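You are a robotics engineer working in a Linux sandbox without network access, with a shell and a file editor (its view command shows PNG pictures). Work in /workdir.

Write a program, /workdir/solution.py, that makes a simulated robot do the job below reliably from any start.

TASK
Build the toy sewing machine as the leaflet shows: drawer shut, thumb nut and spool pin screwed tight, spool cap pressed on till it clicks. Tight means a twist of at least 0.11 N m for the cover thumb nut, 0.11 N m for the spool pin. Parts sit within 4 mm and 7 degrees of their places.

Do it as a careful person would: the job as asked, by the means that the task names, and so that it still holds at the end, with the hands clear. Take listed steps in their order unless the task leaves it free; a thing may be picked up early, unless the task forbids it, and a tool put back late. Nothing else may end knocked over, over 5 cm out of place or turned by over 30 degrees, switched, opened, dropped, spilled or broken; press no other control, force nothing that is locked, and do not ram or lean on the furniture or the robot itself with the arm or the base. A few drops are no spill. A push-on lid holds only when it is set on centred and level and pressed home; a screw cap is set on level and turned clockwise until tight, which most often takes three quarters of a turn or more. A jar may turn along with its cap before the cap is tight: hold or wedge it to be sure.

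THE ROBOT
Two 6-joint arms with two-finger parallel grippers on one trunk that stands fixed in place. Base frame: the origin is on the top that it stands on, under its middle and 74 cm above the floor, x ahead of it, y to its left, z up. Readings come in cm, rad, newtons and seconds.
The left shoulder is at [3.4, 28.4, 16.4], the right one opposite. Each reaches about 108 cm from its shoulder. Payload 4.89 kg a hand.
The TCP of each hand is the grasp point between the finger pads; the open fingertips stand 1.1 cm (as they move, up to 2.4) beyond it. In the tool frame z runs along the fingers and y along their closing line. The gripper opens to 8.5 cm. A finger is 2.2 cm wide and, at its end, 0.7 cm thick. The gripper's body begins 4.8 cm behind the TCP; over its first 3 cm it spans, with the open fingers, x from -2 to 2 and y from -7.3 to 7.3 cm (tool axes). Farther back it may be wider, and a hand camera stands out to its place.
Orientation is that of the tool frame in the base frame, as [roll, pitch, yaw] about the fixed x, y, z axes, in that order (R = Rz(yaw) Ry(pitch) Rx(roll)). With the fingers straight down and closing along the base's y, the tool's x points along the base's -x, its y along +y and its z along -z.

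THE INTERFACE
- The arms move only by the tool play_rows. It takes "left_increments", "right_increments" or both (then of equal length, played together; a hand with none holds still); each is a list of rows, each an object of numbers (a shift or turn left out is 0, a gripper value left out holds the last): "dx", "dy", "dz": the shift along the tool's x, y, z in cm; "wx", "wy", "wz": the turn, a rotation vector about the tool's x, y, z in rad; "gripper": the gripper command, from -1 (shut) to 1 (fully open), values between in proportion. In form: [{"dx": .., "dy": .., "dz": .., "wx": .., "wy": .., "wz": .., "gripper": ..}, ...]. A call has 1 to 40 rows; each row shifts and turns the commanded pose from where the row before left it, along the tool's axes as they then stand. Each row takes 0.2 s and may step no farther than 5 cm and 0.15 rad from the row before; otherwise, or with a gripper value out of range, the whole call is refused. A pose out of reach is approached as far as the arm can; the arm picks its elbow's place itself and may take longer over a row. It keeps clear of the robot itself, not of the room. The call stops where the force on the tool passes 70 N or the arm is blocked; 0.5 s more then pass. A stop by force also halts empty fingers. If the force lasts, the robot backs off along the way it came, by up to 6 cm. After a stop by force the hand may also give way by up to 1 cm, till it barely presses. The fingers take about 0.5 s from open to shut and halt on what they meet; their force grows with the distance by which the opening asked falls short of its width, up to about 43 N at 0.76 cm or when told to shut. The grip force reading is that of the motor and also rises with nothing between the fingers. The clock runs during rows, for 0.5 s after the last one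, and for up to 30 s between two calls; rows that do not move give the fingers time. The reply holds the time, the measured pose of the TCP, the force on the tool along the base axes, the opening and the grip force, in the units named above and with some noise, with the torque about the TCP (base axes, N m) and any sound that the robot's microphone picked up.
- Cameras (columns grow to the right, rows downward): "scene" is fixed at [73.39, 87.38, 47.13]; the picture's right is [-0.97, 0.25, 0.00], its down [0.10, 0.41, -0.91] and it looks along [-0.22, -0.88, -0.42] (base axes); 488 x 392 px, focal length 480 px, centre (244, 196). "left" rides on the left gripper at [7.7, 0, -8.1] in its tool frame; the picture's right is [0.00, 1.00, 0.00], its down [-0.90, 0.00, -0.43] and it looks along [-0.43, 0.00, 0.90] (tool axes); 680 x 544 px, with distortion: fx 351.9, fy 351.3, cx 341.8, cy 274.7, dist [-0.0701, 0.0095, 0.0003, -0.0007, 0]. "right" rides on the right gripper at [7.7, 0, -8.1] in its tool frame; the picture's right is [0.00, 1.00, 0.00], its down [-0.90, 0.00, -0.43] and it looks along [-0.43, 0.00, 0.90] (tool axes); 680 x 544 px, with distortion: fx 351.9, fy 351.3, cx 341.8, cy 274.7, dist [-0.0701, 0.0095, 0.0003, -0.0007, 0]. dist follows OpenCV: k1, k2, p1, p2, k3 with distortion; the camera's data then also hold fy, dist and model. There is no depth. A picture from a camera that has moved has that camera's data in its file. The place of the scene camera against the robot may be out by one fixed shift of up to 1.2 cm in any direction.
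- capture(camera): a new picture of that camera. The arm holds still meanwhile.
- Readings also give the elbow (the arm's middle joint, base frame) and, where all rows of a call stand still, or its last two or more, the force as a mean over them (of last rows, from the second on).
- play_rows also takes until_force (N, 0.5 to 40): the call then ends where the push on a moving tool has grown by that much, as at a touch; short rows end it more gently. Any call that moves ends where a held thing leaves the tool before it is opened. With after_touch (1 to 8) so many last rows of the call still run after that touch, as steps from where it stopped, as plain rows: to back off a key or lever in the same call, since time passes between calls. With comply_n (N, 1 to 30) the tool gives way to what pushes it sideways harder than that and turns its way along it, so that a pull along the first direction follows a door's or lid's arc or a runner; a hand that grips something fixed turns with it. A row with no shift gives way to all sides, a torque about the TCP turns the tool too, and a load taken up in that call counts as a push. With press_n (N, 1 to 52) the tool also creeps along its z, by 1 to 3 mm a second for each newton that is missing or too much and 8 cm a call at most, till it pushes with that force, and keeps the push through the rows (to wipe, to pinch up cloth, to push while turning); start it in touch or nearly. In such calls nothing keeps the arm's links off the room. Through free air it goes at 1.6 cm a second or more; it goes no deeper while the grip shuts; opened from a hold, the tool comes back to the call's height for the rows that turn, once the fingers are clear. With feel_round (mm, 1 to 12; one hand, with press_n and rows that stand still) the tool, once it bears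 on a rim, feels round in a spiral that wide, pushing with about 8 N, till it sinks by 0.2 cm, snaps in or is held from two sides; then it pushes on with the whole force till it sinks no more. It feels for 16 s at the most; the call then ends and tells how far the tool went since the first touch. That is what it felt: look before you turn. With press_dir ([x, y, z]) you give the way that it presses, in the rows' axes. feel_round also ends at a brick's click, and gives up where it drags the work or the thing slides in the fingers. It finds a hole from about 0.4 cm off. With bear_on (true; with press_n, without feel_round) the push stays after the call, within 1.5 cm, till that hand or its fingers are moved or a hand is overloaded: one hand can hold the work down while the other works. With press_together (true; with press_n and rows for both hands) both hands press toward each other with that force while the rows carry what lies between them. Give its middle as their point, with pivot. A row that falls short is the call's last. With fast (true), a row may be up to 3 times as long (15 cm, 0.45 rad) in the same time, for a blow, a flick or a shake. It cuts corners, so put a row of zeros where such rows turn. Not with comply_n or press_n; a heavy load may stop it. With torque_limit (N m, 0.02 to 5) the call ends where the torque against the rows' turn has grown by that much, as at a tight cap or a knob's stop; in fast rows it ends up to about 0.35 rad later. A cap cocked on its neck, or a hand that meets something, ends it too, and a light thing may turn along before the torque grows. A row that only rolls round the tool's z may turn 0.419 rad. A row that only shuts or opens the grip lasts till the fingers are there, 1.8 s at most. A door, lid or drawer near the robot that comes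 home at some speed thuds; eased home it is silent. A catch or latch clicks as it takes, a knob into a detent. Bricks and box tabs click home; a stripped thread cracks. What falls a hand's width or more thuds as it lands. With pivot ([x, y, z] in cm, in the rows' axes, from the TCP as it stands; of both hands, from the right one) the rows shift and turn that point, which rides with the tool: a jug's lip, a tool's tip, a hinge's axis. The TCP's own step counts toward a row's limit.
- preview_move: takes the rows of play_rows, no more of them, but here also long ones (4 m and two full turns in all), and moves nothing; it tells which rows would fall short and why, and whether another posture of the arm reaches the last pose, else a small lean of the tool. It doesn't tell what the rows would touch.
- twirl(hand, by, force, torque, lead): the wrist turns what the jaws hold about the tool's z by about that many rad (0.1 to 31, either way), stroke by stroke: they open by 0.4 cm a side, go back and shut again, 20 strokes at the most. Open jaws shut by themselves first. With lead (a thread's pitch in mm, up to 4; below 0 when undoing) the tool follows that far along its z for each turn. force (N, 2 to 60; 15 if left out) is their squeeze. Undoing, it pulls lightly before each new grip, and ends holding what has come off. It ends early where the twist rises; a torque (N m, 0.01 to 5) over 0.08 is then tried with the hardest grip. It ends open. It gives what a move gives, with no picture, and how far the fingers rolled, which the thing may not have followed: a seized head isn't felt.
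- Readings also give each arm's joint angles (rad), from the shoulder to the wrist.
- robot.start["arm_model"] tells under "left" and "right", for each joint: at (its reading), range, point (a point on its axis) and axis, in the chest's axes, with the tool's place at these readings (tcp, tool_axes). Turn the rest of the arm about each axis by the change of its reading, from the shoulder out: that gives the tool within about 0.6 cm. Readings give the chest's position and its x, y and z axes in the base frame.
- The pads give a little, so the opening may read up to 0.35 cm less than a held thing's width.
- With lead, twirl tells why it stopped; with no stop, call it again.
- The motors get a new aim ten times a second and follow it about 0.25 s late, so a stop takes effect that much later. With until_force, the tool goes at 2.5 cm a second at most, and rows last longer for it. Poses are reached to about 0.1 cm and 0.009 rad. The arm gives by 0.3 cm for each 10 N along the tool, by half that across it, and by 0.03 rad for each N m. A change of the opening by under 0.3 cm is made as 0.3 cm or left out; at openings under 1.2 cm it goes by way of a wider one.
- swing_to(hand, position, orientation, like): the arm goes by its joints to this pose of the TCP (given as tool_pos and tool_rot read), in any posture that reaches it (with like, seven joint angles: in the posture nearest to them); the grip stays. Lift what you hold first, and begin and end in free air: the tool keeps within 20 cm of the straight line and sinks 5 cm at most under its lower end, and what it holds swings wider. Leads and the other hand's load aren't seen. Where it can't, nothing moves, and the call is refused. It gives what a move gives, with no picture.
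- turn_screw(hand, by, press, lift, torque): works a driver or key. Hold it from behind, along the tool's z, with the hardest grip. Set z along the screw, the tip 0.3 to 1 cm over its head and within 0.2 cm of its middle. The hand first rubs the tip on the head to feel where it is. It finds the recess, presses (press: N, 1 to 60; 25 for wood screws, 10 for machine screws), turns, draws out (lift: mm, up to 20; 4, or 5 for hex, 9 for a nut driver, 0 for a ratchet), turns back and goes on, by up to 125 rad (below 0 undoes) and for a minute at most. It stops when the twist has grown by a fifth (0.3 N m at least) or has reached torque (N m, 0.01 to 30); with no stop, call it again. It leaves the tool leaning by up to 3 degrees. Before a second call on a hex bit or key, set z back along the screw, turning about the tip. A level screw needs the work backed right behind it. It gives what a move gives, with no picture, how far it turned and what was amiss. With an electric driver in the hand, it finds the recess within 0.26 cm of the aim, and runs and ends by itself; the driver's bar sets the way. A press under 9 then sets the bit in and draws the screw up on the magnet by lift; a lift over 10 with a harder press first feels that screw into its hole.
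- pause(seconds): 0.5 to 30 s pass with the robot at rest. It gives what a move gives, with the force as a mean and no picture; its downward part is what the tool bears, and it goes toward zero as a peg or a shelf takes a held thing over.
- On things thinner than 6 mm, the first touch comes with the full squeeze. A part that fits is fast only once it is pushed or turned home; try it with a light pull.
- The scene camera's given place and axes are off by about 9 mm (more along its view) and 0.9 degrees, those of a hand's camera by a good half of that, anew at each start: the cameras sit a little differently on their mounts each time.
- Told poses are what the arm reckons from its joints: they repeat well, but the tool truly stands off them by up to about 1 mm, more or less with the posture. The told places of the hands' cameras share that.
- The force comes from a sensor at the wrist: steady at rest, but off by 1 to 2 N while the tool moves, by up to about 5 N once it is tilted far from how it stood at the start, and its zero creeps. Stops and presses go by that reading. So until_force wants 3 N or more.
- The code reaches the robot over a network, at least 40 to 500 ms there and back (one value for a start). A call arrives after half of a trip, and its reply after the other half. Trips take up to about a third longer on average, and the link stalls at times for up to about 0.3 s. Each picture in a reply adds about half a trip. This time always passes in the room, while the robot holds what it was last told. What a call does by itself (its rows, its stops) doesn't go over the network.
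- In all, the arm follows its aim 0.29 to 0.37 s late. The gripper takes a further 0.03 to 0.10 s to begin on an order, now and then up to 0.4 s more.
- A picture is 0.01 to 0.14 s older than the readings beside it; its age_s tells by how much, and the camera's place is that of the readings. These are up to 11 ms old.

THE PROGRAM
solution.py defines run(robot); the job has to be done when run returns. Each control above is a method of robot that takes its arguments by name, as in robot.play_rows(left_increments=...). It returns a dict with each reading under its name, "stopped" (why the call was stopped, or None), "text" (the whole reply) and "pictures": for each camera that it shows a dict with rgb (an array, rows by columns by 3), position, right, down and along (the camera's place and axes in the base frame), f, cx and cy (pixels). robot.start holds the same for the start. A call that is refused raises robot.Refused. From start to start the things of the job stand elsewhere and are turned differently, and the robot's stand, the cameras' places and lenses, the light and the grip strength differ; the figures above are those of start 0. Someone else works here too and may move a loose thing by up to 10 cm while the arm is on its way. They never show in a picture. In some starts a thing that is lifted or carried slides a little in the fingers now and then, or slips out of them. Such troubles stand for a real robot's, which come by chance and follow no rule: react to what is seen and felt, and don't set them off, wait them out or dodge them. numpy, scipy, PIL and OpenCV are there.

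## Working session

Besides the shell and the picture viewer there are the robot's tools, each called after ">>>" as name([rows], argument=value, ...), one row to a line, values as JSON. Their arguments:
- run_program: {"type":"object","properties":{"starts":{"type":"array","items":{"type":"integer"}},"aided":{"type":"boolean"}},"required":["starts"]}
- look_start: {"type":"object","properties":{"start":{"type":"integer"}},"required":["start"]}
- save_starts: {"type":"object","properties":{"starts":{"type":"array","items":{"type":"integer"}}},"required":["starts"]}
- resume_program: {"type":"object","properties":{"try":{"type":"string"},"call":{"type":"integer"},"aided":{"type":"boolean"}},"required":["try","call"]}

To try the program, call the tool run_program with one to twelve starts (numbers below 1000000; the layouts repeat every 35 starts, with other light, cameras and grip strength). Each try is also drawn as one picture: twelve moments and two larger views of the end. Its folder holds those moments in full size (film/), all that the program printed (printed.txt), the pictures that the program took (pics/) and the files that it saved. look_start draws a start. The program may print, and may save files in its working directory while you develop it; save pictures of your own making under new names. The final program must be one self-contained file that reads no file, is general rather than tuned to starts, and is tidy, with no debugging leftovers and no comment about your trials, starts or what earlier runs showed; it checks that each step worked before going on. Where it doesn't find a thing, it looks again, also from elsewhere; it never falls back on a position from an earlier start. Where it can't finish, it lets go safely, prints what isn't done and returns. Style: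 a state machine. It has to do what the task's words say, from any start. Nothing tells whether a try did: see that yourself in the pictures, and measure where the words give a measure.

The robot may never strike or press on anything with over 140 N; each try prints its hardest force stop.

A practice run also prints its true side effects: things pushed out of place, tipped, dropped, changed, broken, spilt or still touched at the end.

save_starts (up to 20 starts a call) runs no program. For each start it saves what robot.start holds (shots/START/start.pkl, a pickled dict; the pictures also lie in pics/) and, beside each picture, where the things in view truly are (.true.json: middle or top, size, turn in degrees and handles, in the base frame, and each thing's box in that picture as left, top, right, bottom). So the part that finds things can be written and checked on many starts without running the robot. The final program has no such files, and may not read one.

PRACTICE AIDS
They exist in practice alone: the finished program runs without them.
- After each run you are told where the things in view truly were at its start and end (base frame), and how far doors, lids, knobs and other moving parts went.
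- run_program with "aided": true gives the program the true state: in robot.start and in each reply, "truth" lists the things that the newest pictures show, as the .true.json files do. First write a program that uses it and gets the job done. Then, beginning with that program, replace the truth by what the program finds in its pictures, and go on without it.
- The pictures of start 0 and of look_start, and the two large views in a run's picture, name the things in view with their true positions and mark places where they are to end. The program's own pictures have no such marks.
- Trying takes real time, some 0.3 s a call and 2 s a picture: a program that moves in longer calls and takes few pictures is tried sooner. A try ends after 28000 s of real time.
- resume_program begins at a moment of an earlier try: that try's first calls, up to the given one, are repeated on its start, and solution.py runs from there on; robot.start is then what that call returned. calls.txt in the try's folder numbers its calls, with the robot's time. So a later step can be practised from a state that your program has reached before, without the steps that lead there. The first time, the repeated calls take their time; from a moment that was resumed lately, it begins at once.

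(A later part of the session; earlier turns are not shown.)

```bash
cd /workdir && cat dev/src/10_geometry.py dev/src/20_kit.py
```

```text
"""Build the toy sewing machine with two arms.

Every thing on the table has a small solid model.  The models are found in the
hand cameras' pictures by their colours, fitted by their edges, and then serve
to plan grips and ways that touch nothing else.  A state machine (class Job)
takes the parts through the leaflet's steps and checks each of them.

Lengths are in cm and angles in rad.  A pose is a 4 x 4 matrix.
"""
import contextlib
import functools
import itertools
from dataclasses import dataclass, field

import cv2
import numpy as np
from scipy import ndimage
from scipy.spatial import KDTree
from scipy.spatial.transform import Rotation

# ------------------------------------------------------------------ geometry

EX, EY, EZ = np.eye(3)


def rot(vector):
    """Rotation matrices for rotation vectors."""
    return Rotation.from_rotvec(vector).as_matrix()


def rotvec(matrix):
    return Rotation.from_matrix(matrix).as_rotvec()


def pose(place=(0, 0, 0), axes=np.eye(3)):
    place, axes = np.asarray(place, float), np.asarray(axes, float)
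    out = np.zeros(np.broadcast_shapes(place.shape[:-1], axes.shape[:-2]) + (4, 4))
    out[..., :3, :3], out[..., :3, 3], out[..., 3, 3] = axes, place, 1
    return out


def inv(frames):
    return np.linalg.inv(frames)


def put(frames, points):
    """Points of a frame, or of several frames, in the outer frame."""
    return points @ np.swapaxes(frames[..., :3, :3], -1, -2) + frames[..., None, :3, 3]


def shifted(frames, by):
    return pose(by) @ frames


def nudged(frames, twist):
    """Frames shifted by twist[:3] and turned about their origins by twist[3:]."""
    return pose(frames[..., :3, 3] + twist[..., :3], rot(twist[..., 3:]) @ frames[..., :3, :3])


def twist_between(a, b):
    return np.r_[b[:3, 3] - a[:3, 3], rotvec(b[:3, :3] @ a[:3, :3].T)]


def norm(v):
    return np.sqrt(np.einsum('...i,...i', v, v))


def dot(a, b):
    return np.einsum('...i,...i', a, b)


def unit(v):
    return v / (norm(v)[..., None] + 1e-12)


def swing(a, b):
    """The least rotation that takes direction a to direction b."""
    axis = np.cross(a, b)
    if norm(axis) < 1e-9:
        axis = 1e-9 * np.cross(a, np.eye(3)[np.argmin(np.abs(a))])
    return rot(axis / norm(axis) * np.arctan2(norm(axis), a @ b))


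def spread(lo, hi, step):
    """Evenly spaced values from lo to hi, both included."""
    return np.linspace(lo, hi, int(np.ceil(abs(hi - lo) / step - 0.013)) + 1)


def middles(lo, hi, step):
    ends = np.linspace(lo, hi, max(1, int(abs(hi - lo) / step + 0.513)) + 1)
    return (ends[1:] + ends[:-1]) / 2


def ring(count):
    angles = np.arange(count) * 2 * np.pi / count
    return np.c_[np.cos(angles), np.sin(angles), np.zeros(count)]


def grid(*axes):
    return np.stack(np.meshgrid(*axes, indexing='ij'), -1).reshape(-1, len(axes))


@dataclass
class Box:
    """A block, or with no paint a recess, by its spans along x, y and z."""
    x: tuple
    y: tuple
    z: tuple
    paint: str = None

    @property
    def ends(self):
        return np.sort(np.array([self.x, self.y, self.z], float)).T


@dataclass
class Turned:
    """A turned piece along z: (radius, z, paint from here on), bottom to top."""
    profile: list
    at: tuple = (0, 0)


@dataclass
class Hole:
    """The mouth of a bore."""
    at: tuple
    facing: np.ndarray
    radius: float


@dataclass
class Seam:
    """A closed line on a flat face."""
    corners: list
    facing: np.ndarray


def peg(x, y, radius, foot, top, paint, bevel=0.0):
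    tip = [(radius, top - bevel, paint)] + [(radius - bevel, top, paint)] * (bevel > 0)
    return Turned([(0, foot, paint), (radius, foot, paint), *tip, (0, top, paint)], (x, y))


class Shape:
    """A rigid model: solids for clearance and hiding, edges and skin for seeing."""

    def __init__(self, *pieces, step=0.3):
        self.pieces, self.step = pieces, step
        solids = []
        for piece in pieces:
            if isinstance(piece, Box) and piece.paint:
                solids.append([*piece.ends.mean(0), *np.ptp(piece.ends, axis=0) / 2, 0])
            elif isinstance(piece, Turned):
                for (r0, z0, _), (r1, z1, _) in itertools.pairwise(piece.profile):
                    if z1 > z0 and min(r0, r1) > 0:
                        solids.append([*piece.at, (z0 + z1) / 2, *[min(r0, r1)] * 2, (z1 - z0) / 2, 1])
        solids = np.array(solids, np.float32)
        self.mid, self.half, self.round = solids[:, :3], solids[:, 3:6], solids[:, 6] > 0
        self.lo, self.hi = (self.mid - self.half).min(0), (self.mid + self.half).max(0)
        self.centre, self.size = (self.lo + self.hi) / 2.0, self.hi - self.lo
        self.reach = norm(self.size) / 2
        self._edges, self._limbs, self._skin = [np.zeros((0, 13))], [np.zeros((0, 5))], []
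        for piece in pieces:
            {Box: self._add_box, Turned: self._add_turned, Hole: self._add_hole,
             Seam: self._add_seam}[type(piece)](piece)
        self.edges, self.limbs = np.vstack(self._edges), np.vstack(self._limbs)
        skin = np.vstack(self._skin)
        skin = skin[self.distance(skin[:, :3] + 0.03 * skin[:, 3:6]) > 0]
        self.skin, self.normals, self.paints = skin[:, :3], skin[:, 3:6], skin[:, 6].astype(int)

    @staticmethod
    def _table(points, *columns):
        wide = [np.broadcast_to(c, (len(points), np.shape(c)[-1] if np.ndim(c) else 1)) for c in columns]
        return np.hstack([points, *wide])

    def _in_blocks(self, points):
        inside = np.zeros(len(points), bool)
        for box in self.pieces:
            if isinstance(box, Box):
                inside[((points > box.ends[0]) & (points < box.ends[1])).all(1)] = bool(box.paint)
        return inside

    def _add_box(self, box):
        ends = box.ends
        for i, j, k in ((0, 1, 2), (1, 2, 0), (2, 0, 1)):
            along, u, v = np.eye(3)[[i, j, k]]
            points = grid(middles(*ends[:, i], self.step), ends[:, j], ends[:, k]) @ [along, u, v]
            signs = grid([-1, 1], [-1, 1])
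            full = np.array([self._in_blocks(points + 0.02 * (a * u + b * v)) for a, b in signs]).T
            out = -full.astype(float) @ signs
            rounded = points - 0.025 * out @ [u, v]
            table = self._table(rounded, along, out[:, :1] * u, out[:, 1:] * v, 1)
            self._edges.append(table[full.sum(1) % 2 == 1])
            for side, level in zip((-1, 1), ends[:, i] if box.paint else ()):
                points = grid([level], spread(*ends[:, j], self.step), spread(*ends[:, k], self.step))
                self._skin.append(self._table(points @ [along, u, v], side * along, PAINTS.index(box.paint)))

    def _add_turned(self, piece):
        foot, before = np.array([*piece.at, 0.0]), None
        for (r0, z0, paint), (r1, z1, _) in itertools.pairwise(piece.profile):
            length = np.hypot(r1 - r0, z1 - z0)
            out = np.array([z1 - z0, r0 - r1]) / length
            if before:
                way = ring(self._count(r0))
                crease = paint != before[1] or out @ before[0] < 0.75 and max(length, before[2]) > 0.2
                sides = [way * n[0] + EZ * n[1] for n in (before[0], out)]
                self._edges.append(self._table(foot + way * r0 + EZ * z0, np.cross(EZ, way), *sides, crease))
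            for t in middles(0, 1, min(self.step, 0.3) / length):
                r, z = r0 + t * (r1 - r0), z0 + t * (z1 - z0)
                way = ring(self._count(r))
                self._skin.append(self._table(foot + way * r + EZ * z, way * out[0] + EZ * out[1],
                                              PAINTS.index(paint)))
                if z1 - z0 > 0.13:
                    self._limbs.append([[*piece.at, z, r, (r1 - r0) / (z1 - z0)]])
            before = out, paint, length

    def _add_hole(self, hole):
        way = ring(16) @ swing(EZ, hole.facing).T
        self._edges.append(self._table(hole.at + way * hole.radius, np.cross(hole.facing, way),
                                       hole.facing, hole.facing, 1))

    def _add_seam(self, seam):
        for a, b in zip(np.array(seam.corners), np.roll(seam.corners, 1, axis=0)):
            points = a + middles(0, 1, self.step / norm(b - a))[:, None] * (b - a)
            self._edges.append(self._table(points, unit(b - a), seam.facing, seam.facing, 1))

    def _count(self, radius):
        return max(12, int(2 * np.pi * radius / self.step))

    def distance(self, points):
        """How far points of the shape's frame lie outside it."""
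        x, y, z = (np.abs(points[..., i, None].astype(np.float32) - self.mid[:, i]) for i in range(3))
        x, y = (np.where(self.round, np.hypot(x, y), x) - self.half[:, 0],
                np.where(self.round, np.float32(-9), y - self.half[:, 1]))
        z -= self.half[:, 2]
        outside = np.sqrt(np.maximum(x, 0) ** 2 + np.maximum(y, 0) ** 2 + np.maximum(z, 0) ** 2)
        return (outside + np.minimum(np.maximum(np.maximum(x, y), z), 0)).min(-1)

    def hides(self, points, eyes, grown):
        """Which lines of sight, given in the shape's frame, pass through it."""
        sight = unit(eyes - points)
        ahead = np.maximum(dot(self.centre - points, sight), 0)
        hidden = norm(points + ahead[:, None] * sight - self.centre) < self.reach + 2 * abs(grown)
        start = points[hidden].astype(np.float32).T[..., None] - self.mid.T[:, None]
        way = sight[hidden].astype(np.float32).T[..., None] + np.float32(1e-9)
        half = np.maximum(self.half + np.float32(grown), 0).T
        mid, span = -start / way, half[:, None] / np.abs(way)
        enter, leave = (mid - span).max(0), (mid + span).min(0)
        if self.round.any():
            flat = way[0] ** 2 + way[1] ** 2
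            mid = -(start[0] * way[0] + start[1] * way[1]) / flat
            span = np.sqrt(np.maximum(mid ** 2 - (start[0] ** 2 + start[1] ** 2 - half[0] ** 2) / flat, 0))
            enter = np.where(self.round, np.maximum(enter, mid - span), enter)
            leave = np.where(self.round, np.minimum(leave, mid + span), leave)
        far = norm(eyes - points)[hidden, None] - 4.8
        hidden[hidden] = (np.minimum(leave, far) > np.maximum(enter, 0)).any(1)
        return hidden

    def outline(self, eyes, most=None):
        """Edge points seen from eyes: (which eye, which sample, point, tangent)."""
        point, tangent, side_a, side_b, crease = np.split(self.edges, [3, 6, 9, 12], axis=1)
        a, b = (eyes @ side.T > dot(point, side) for side in (side_a, side_b))
        eye, sample = np.nonzero((a ^ b) | (a & (crease.T > 0)))
        found = [(eye, sample, point[sample], tangent[sample])]
        axis, radius, slope = self.limbs[:, :3], self.limbs[:, 3], self.limbs[:, 4]
        rel = eyes[:, None] - axis
        cosine = (radius + slope * rel[..., 2]) / (np.hypot(rel[..., 0], rel[..., 1]) + 1e-9)
        eye, sample = np.nonzero(np.abs(cosine) < 0.9)
        for n, side in enumerate((-1, 1)):
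            angle = np.arctan2(rel[eye, sample, 1], rel[eye, sample, 0]) + side * np.arccos(cosine[eye, sample])
            way = np.c_[np.cos(angle), np.sin(angle), 0 * angle]
            found.append((eye, len(point) + 2 * sample + n, axis[sample] + way * radius[sample, None],
                          unit(way * slope[sample, None] + EZ)))
        eye, sample, point, tangent = map(np.concatenate, zip(*found))
        if most:
            keep = sample * 0.618034 % 1 * len(eye) < most * len(eyes)
            eye, sample, point, tangent = eye[keep], sample[keep], point[keep], tangent[keep]
        seen = ~self.hides(point, eyes[eye], -0.03)
        return eye[seen], sample[seen], point[seen], tangent[seen]


@dataclass(eq=False)
class Body:
    """A shape at a pose."""
    shape: Shape
    pose: np.ndarray

    @property
    def centre(self):
        return put(self.pose, self.shape.centre[None])[0]

    @property
    def skin(self):
        return put(self.pose, self.shape.skin)

    def distance(self, points, limit):
        """How far points lie outside the body, counted up to limit."""
        local = (points - self.pose[:3, 3]) @ self.pose[:3, :3]
        near = ((local > self.shape.lo - limit) & (local < self.shape.hi + limit)).all(-1)
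        out = np.full(points.shape[:-1], float(limit))
        out[near] = np.minimum(self.shape.distance(local[near]), limit)
        return out

    def hides(self, points, eye, grown=-0.04):
        back = inv(self.pose)
        return self.shape.hides(put(back, points), put(back, eye[None]), grown)


# ------------------------------------------------------------------- the kit

# A paint's tint (log red/green, log green/blue) at its palest and its deepest, and its scatter.
TINTS = {
    'mat': ((0, 0), (0.05, 0.08), 0.04), 'wood': ((0.04, 0.12), (0.42, 0.66), 0.07),
    'pink': ((0.09, -0.09), (0.5, -0.01), 0.06), 'red': ((0.58, 0.04), (1.5, 0.08), 0.15),
    'brass': ((0.12, 0.4), (0.55, 1.5), 0.13), 'brown': ((0.25, 0.15), (0.72, 0.58), 0.09),
    'cream': ((-0.02, -0.06), (0.14, 0.2), 0.05), 'steel': ((0, -0.09), (0.18, 0.2), 0.07),
    'blue': ((-0.09, -0.3), (-0.35, -0.8), 0.12), 'yellow': ((0.05, 0.38), (0.28, 1.25), 0.09),
    'dark': ((0, 0), (0.3, 0.3), 0.3)}
PAINTS = list(TINTS)

# The base's x points to its drawer side, its y to the pillar's end.
BASE = Shape(
    Box((-6, 6), (-11, -9.3), (0, 3.4), 'wood'),
    Box((-6, 6), (-9.3, -4.7), (0, 2), 'wood'),
    Box((-6, 6), (-4.7, -2), (0, 3.4), 'wood'),
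    Box((-6, 0), (-2, 3), (0, 3.4), 'wood'),
    *[Box((0, 6), (-2, 3), z, 'wood') for z in ((0, 0.5), (2.6, 3.4))],
    Box((-6, 6), (3, 11), (0, 3.4), 'wood'),
    peg(0, -7, 0.25, 2, 3.1, 'steel', 0.1),
    peg(0, -10.1, 0.29, 3.4, 4.15, 'steel', 0.12),
    peg(0, -3.9, 0.29, 3.4, 4.15, 'steel', 0.12),
    peg(-4.1, 0.5, 0.39, 3.4, 4.4, 'wood', 0.12),
    peg(4.3, 0.5, 0.6, 3.4, 4.85, 'wood', 0.12),
    peg(0.8, 8.3, 0.39, 3.4, 4.3, 'wood', 0.12),
    peg(-1, 6, 0.29, 3.4, 15.6, 'steel', 0.08), step=0.45)

MAT = Shape(Box((-14.5, 14.5), (-38, 38), (0, 1), 'mat'),
            Seam([(-14, -37.5, 1), (14, -37.5, 1), (14, 37.5, 1), (-14, 37.5, 1)], EZ), step=1.5)
HOLDERS = Shape(
    Box((1.8, 4.2), (-30, -29), (1, 3.7), 'wood'), Box((1.8, 4.2), (-21.3, -20.3), (1, 3.7), 'wood'),
    *[Box(x, y, (3.7, 4.3), 'wood') for x in ((1.8, 2.53), (3.47, 4.2)) for y in ((-30, -29), (-21.3, -20.3))],
    Box((-12.3, -8.7), (-23.5, -19.5), (1, 2.95), 'wood'), Box((9, 12), (-22.5, -17.5), (1, 1.7), 'wood'),
    Box((6.3, 8.4), (29.9, 33.1), (1, 5.2), 'wood'), Box((-11.3, -8.7), (25.8, 34.2), (1, 3.95), 'wood'),
    step=0.5)
LEAFLET = Shape(Box((-0.3, 0), (-21, 21), (0, 29.7), 'cream'), step=1.5)
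LEAFLET_LEAN = pose((0, 0, 0.5), rot(-EY * np.pi / 6))
DRAWER_WAY = Shape(Box((6, 16.2), (-3.9, 4.9), (0, 3), 'wood'), step=1.5)
ROD_TOP = np.array([[-1, 6, 15.6]])     # on the base
STUD_TOP = np.array([[-1, -0.5, 5.1]])  # on the arm
ARM_HEAD = np.array([[0, -8.2, 1.5]])


def bar(length, paint):
    return Shape(Turned([(0, -length, 'steel'), (0.29, -length, 'steel'), (0.29, 0, paint), (0.52, 0.02, paint),
                         (0.69, 0.25, paint), (0.69, 1.28, paint), (0.5, 1.47, paint), (0, 1.5, '')]), step=0.22)


SHAPES = {
    'bobbin': Shape(Turned([
        (0, 0, 'dark'), (0.3, 0, 'steel'), (1.03, 0, 'steel'), (1.03, 0.12, 'steel'), (0.98, 0.12, 'red'),
        (0.98, 1.08, 'steel'), (1.03, 1.08, 'steel'), (1.03, 1.2, 'steel'), (0.3, 1.2, 'dark'),
        (0, 1.2, '')]), step=0.22),
    'drawer': Shape(
        Box((-2.45, 2.45), (0, 2), (-5.85, 0), 'brown'),
        Box((-2.12, 2.12), (0.3, 2), (-5.5, -0.35)),
        Turned([(0, 0, 'brass'), (0.32, 0, 'brass'), (0.32, 0.63, 'brass'), (0.7, 0.63, 'brass'),
                (0.7, 1.48, 'brass'), (0.55, 1.63, 'brass'), (0, 1.63, '')], (0, 1)), step=0.35),
    'plate': Shape(
        Box((-2.4, 2.4), (-3.8, 3.8), (0, 0.9), 'steel'),
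        *[Hole((0, y, z), way, 0.35) for y in (-3.1, 3.1) for z, way in ((0, -EZ), (0.9, EZ))], step=0.4),
    'pincushion': Shape(Turned([
        (0, 0, 'dark'), (0.45, 0, 'wood'), (1.5, 0, 'wood'), (1.59, 0.15, 'wood'), (1.59, 1.58, 'red'),
        (1.54, 1.6, 'red'), (1.68, 1.98, 'red'), (1.54, 2.52, 'red'), (0.85, 3.03, 'red'), (0, 3.03, '')])),
    'thimble': Shape(Turned([
        (0, 0, 'dark'), (0.66, 0, 'brass'), (1.01, 0, 'brass'), (1.01, 0.16, 'brass'), (0.94, 0.26, 'brass'),
        (0.9, 1.72, 'brass'), (0.75, 1.99, 'brass'), (0.2, 2.18, 'brass'), (0, 2.2, '')]), step=0.2),
    'pillar': Shape(
        Box((-2.1, 2.1), (-2.5, 2.5), (0, 7), 'pink'),
        peg(0.8, 1.3, 0.39, 7, 7.8, 'wood', 0.12),
        Hole((-1, -1, 7), EZ, 0.35), Hole((-1, -1, 0), -EZ, 0.35), Hole((0.8, 1.3, 0), -EZ, 0.45),
        Hole((2.1, 0, 3.8), EX, 0.45), step=0.4),
    'knob': Shape(Turned([
        (0, -1.5, 'wood'), (0.4, -1.5, 'wood'), (0.4, 0, 'cream'), (1.3, 0, 'cream'), (1.4, 0.1, 'cream'),
        (1.4, 1.02, 'cream'), (1.16, 1.25, 'cream'), (0.9, 1.27, 'cream'), (0.9, 1.44, 'cream'),
        (0.59, 1.44, 'brass'), (0.54, 1.57, 'brass'), (0, 1.57, '')]), step=0.25),
    'arm': Shape(
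        Box((-2.1, 2.1), (-9.7, -4.55), (-2, 4), 'pink'),
        Box((-2.1, 2.1), (-4.55, 9.5), (0, 2.6), 'pink'),
        Box((0.35, 1.25), (-3, 9.5), (1.4, 2.6)),
        Box((0, 1.6), (1.95, 2.85), (1.1, 2.6)),
        peg(-1, -0.5, 0.28, 2.6, 5.1, 'steel', 0.08),
        Hole((-1, 6, 2.6), EZ, 0.35), Hole((-1, 6, 0), -EZ, 0.35), Hole((0.8, 8.3, 0), -EZ, 0.45),
        *[Hole((x, y, z), way, 0.35) for x, y in ((-0.7, -5.9), (0.7, -8.2))
          for z, way in ((-2, -EZ), (4, EZ))], step=0.45),
    'shaft': Shape(Turned([
        (0, -12.62, 'steel'), (0.4, -12.62, 'steel'), (0.4, -7.75, 'brass'), (0.71, -7.75, 'brass'),
        (0.71, -6.95, 'brass'), (0.4, -6.95, 'steel'), (0.4, 0, 'red'), (2.6, 0, 'red'), (2.8, 0.2, 'red'),
        (2.8, 1.2, 'red'), (2.6, 1.4, 'red'), (0, 1.4, '')]), step=0.35),
    'cover': Shape(
        Box((-2.1, 2.1), (-7, 7), (0, 1.4), 'cream'),
        *[Hole((-1, y, z), way, 0.35) for y in (-3, 3.5) for z, way in ((0, -EZ), (1.4, EZ))], step=0.45),
    'pin': Shape(Turned([
        (0, 0, 'dark'), (0.32, 0, 'brown'), (1.23, 0, 'brown'), (1.23, 2.08, 'brown'), (0.29, 2.08, 'steel'),
        (0.29, 6.6, 'steel'), (0.23, 6.65, 'steel'), (0.23, 7.38, 'steel'), (0, 7.38, '')]), step=0.25),
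    'nut': Shape(Turned([
        (0, 0, 'dark'), (0.32, 0, 'brass'), (1.14, 0, 'brass'), (1.22, 0.12, 'brass'), (1.22, 1.28, 'brass'),
        (1.14, 1.4, 'brass'), (0.32, 1.4, 'dark'), (0, 1.4, '')]), step=0.25),
    'needle bar': bar(8.4, 'blue'),
    'presser bar': bar(9.8, 'yellow'),
    'spool': Shape(Turned([
        (0, 0, 'dark'), (0.34, 0, 'red'), (1.24, 0, 'wood'), (1.49, 0.03, 'wood'), (1.49, 0.42, 'wood'),
        (1.44, 0.42, 'red'), (1.44, 3.98, 'wood'), (1.49, 3.98, 'wood'), (1.49, 4.37, 'wood'),
        (1.24, 4.4, 'red'), (0.34, 4.4, 'dark'), (0, 4.4, '')])),
    'cap': Shape(Turned([
        (0, 0, 'dark'), (0.3, 0, 'cream'), (0.9, 0, 'cream'), (0.9, 1.11, 'cream'), (0.6, 1.42, 'cream'),
        (0, 1.42, '')]), step=0.2),
}

HALF_TURN_X, HALF_TURN_Y, HALF_TURN_Z = rot(np.pi * np.eye(3))
SQUARE_TURNS = Rotation.create_group('O').as_matrix()
SPINS = pose(axes=rot(np.arange(24)[:, None] * np.pi / 12 * EZ))
FORWARD = np.array([EY, EZ, EX]).T


@dataclass
class Pinch:
    """A way to hold a part, with points given midway between the pads."""
    axis: np.ndarray            # the closing line
    width: float
    lo: tuple                   # corners of the patch on which the pads may bear
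    hi: tuple
    aims: tuple = ()            # where to hold it, the best first; by default in the middle
    cost: float = 0.0


def waist(width, low, high, *heights, cost=0.0):
    return Pinch(EX, width, (0, 0, low), (0, 0, high), [(0, 0, z) for z in heights], cost)


def end_to_end(length, radius):
    return Pinch(EZ, length, (-0.7 * radius, -0.7 * radius, length / 2), (0.7 * radius, 0.7 * radius, length / 2), cost=2)


@dataclass(eq=False)
class Part:
    """A part of the kit and its place in the machine."""
    name: str
    seat: np.ndarray            # its pose on the base
    depth: float                # how far it slides from the first touch to its seat
    paint: str                  # the paint to look for
    heart: np.ndarray           # the middle of its thickest portion
    girth: float                # about half the width of that portion
    pinches: list
    host: str = 'base'          # what guides it to its seat
    way: tuple = (0, 0, 1)      # the side of the base from which it comes
    finish: str = None          # what is left to do once it is on: shut, screw or click
    short: float = 0.0          # how far short of its seat it is let go
    round: bool = True          # whether it is alike all round its z
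    twins: tuple = ()           # turns about its middle that change nothing
    home: np.ndarray = None     # its pose in its holder on the mat

    def __post_init__(self):
        self.shape, self.heart = SHAPES[self.name], np.array(self.heart, float)
        self.twins = pose(self.heart, [np.eye(3), *self.twins]) @ pose(-self.heart)
        self.plugged = np.isclose(self.shape.lo[2], -self.depth)
        turned = pose(self.heart, SQUARE_TURNS) @ pose(-self.heart)
        overlap = (self.shape.distance(put(turned, self.shape.skin[::5])) < 0.55).mean(1)
        self.lookalikes = self.distinct(turned[overlap > 0.7], 24)

    def apart(self, one, others):
        """How far poses of the part lie from one, and by what angle."""
        rel = (inv(one) @ others)[..., None, :, :] @ self.twins
        cosine = rel[..., 2, 2] if self.round else (np.trace(rel, axis1=-2, axis2=-1) - 2) / 2
        centre = self.shape.centre[None]
        return norm(put(rel, centre) - centre)[..., 0, 0], np.arccos(np.clip(cosine.max(-1), -1, 1))

    def variants(self, frame):
        """The poses that are as good as this one."""
        if not self.round:
            return frame @ self.twins
        level = pose(axes=rot(EZ * np.arctan2(-frame[2, 0], frame[2, 1])))
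        return ((frame @ level @ self.twins)[:, None] @ SPINS).reshape(-1, 4, 4)

    def nearest(self, frame, like):
        """The pose as good as frame that is turned least from another."""
        twins = frame @ self.twins
        if self.round:
            twins = np.array([pose(t[:3, 3], swing(like[:3, 2], t[:3, 2]) @ like[:3, :3]) for t in twins])
        return twins[np.argmax(np.trace(inv(like) @ twins, axis1=1, axis2=2))]

    def distinct(self, poses, count):
        """The first few poses that differ from each other."""
        kept = []
        while len(poses) and len(kept) < count:
            kept.append(poses[0])
            shift, angle = self.apart(poses[0], poses)
            poses = poses[shift + angle * self.shape.reach > 0.6]
        return np.array(kept)


PARTS = {part.name: part for part in (
    Part('bobbin', pose((0, -7, 2)), 1.1, 'any', (0, 0, 0.6), 1.0, [waist(2.04, 0, 1.2), end_to_end(1.2, 1)],
         twins=[HALF_TURN_X]),
    Part('drawer', pose((5.87, 0.5, 0.57), FORWARD), 6.0, 'brown', (0, 1, -2.9), 2.4,
         [Pinch(EX, 1.4, (0, 1, 0.65), (0, 1, 1.55), [(0, 1, 1.45)], cost=1),
          Pinch(EX, 4.9, (0, 0, -5.85), (0, 2, 0), [(0, 1, -1.3), (0, 1, -2.9), (0, 1, -4.6)])],
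         way=EX, finish='shut', short=3.0, round=False),
    Part('plate', pose((0, -7, 3.4)), 0.8, 'steel', (0, 0, 0.45), 2.6,
         [Pinch(EX, 4.8, (0, -3.8, 0), (0, 3.8, 0.9), [(0, y, 0.45) for y in (0, -2, 2)]),
          Pinch(EY, 7.6, (-2.4, 0, 0), (2.4, 0, 0.9), cost=1)],
         round=False, twins=[HALF_TURN_X, HALF_TURN_Y, HALF_TURN_Z], home=pose((10.5, -20, 1.7))),
    Part('pincushion', pose((-4.1, 0.5, 3.4)), 1.0, 'red', (0, 0, 1.7), 1.5, [waist(3.25, 0.1, 1.6)]),
    Part('thimble', pose((4.3, 0.5, 3.4)), 1.5, 'brass', (0, 0, 1.1), 1.0,
         [waist(1.88, 0, 1.75, 1.1), end_to_end(2.2, 0.4)]),
    Part('pillar', pose((0, 7, 3.4)), 12.2, 'pink', (0, 0, 3.5), 2.4,
         [Pinch(EX, 4.2, (0, -2.5, 0), (0, 2.5, 7), [(0, -0.5, 5.7), (0, 0, 3.5), (0, 0, 1.3)]),
          Pinch(EY, 5.0, (-2.1, 0, 0), (2.1, 0, 7), [(-0.5, 0, 5.7), (0, 0, 3.5), (0, 0, 1.3)])], round=False),
    Part('knob', pose((2.1, 7, 7.2), FORWARD), 1.5, 'cream', (0, 0, 0.6), 1.1, [waist(2.8, 0.05, 1.1, 0.9)],
         host='pillar', way=EX, home=pose((8.45, 31.5, 4), FORWARD)),
    Part('arm', pose((0, 0, 10.4)), 5.2, 'pink', (0, 0, 1.0), 3.0,
         [Pinch(EX, 4.2, (0, -9.7, 0), (0, 9.5, 2.6), [(0, y, 1.3) for y in (0.5, -2, 3, -6.5)])],
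         round=False, home=pose((-10.5, -25.5, 3))),
    Part('shaft', pose((0.8, 9.75, 12.2), swing(EZ, EY)), 1.5, 'red', (0, 0, 0.7), 1.8,
         [waist(5.6, 0.1, 1.3), Pinch(EZ, 1.4, (-1, 0.8, 0.7), (1, 2.6, 0.7), [(0, 2.1, 0.7)], cost=0.5),
          waist(0.8, -6.5, -0.5, -3)],
         host='arm', home=pose((3, -19.25, 4.1), swing(EZ, EY))),
    Part('cover', pose((0, 2.5, 13)), 2.6, 'cream', (0, 0, 0.7), 2.6,
         [Pinch(EX, 4.2, (0, -7, 0), (0, 7, 1.4), [(0, y, 0.7) for y in (0.25, -2.3, 2.8, -5, 5.3)])],
         host='arm', round=False, home=pose((-3.5, -28, 1))),
    Part('nut', pose((-1, -0.5, 14.4)), 1.2, 'brass', (0, 0, 0.7), 1.1, [waist(2.44, 0.05, 1.35), end_to_end(1.4, 1.1)],
         host='arm', finish='screw', short=0.62, twins=[HALF_TURN_X]),
    Part('pin', pose((-1, 6, 14.4)), 1.2, 'brown', (0, 0, 1.05), 1.2,
         [waist(2.46, 0, 2.08), waist(0.58, 2.1, 6.6, 3.6, 5.5, cost=1.5)], finish='screw', short=0.7),
    Part('needle bar', pose((0.7, -8.2, 14.4)), 8.4, 'blue', (0, 0, 0.75), 0.7, [waist(1.4, 0.1, 1.4)],
         host='arm', home=pose((-10, 27.4, 9.4))),
    Part('presser bar', pose((-0.7, -5.9, 14.4)), 9.8, 'yellow', (0, 0, 0.75), 0.7, [waist(1.4, 0.1, 1.4)],
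         host='arm', home=pose((-10, 32.6, 10.8))),
    Part('spool', pose((-1, 6, 16.5)), 5.3, 'red', (0, 0, 2.2), 1.6, [waist(3.0, 0, 4.4, 3.2, 2.2), end_to_end(4.4, 1.4)],
         host='pin', twins=[HALF_TURN_X]),
    Part('cap', pose((-1, 6, 21.1)), 0.7, 'cream', (0, 0, 0.7), 0.9, [waist(1.8, 0, 1.15), end_to_end(1.42, 0.6)],
         host='pin', finish='click', short=0.15))}
```

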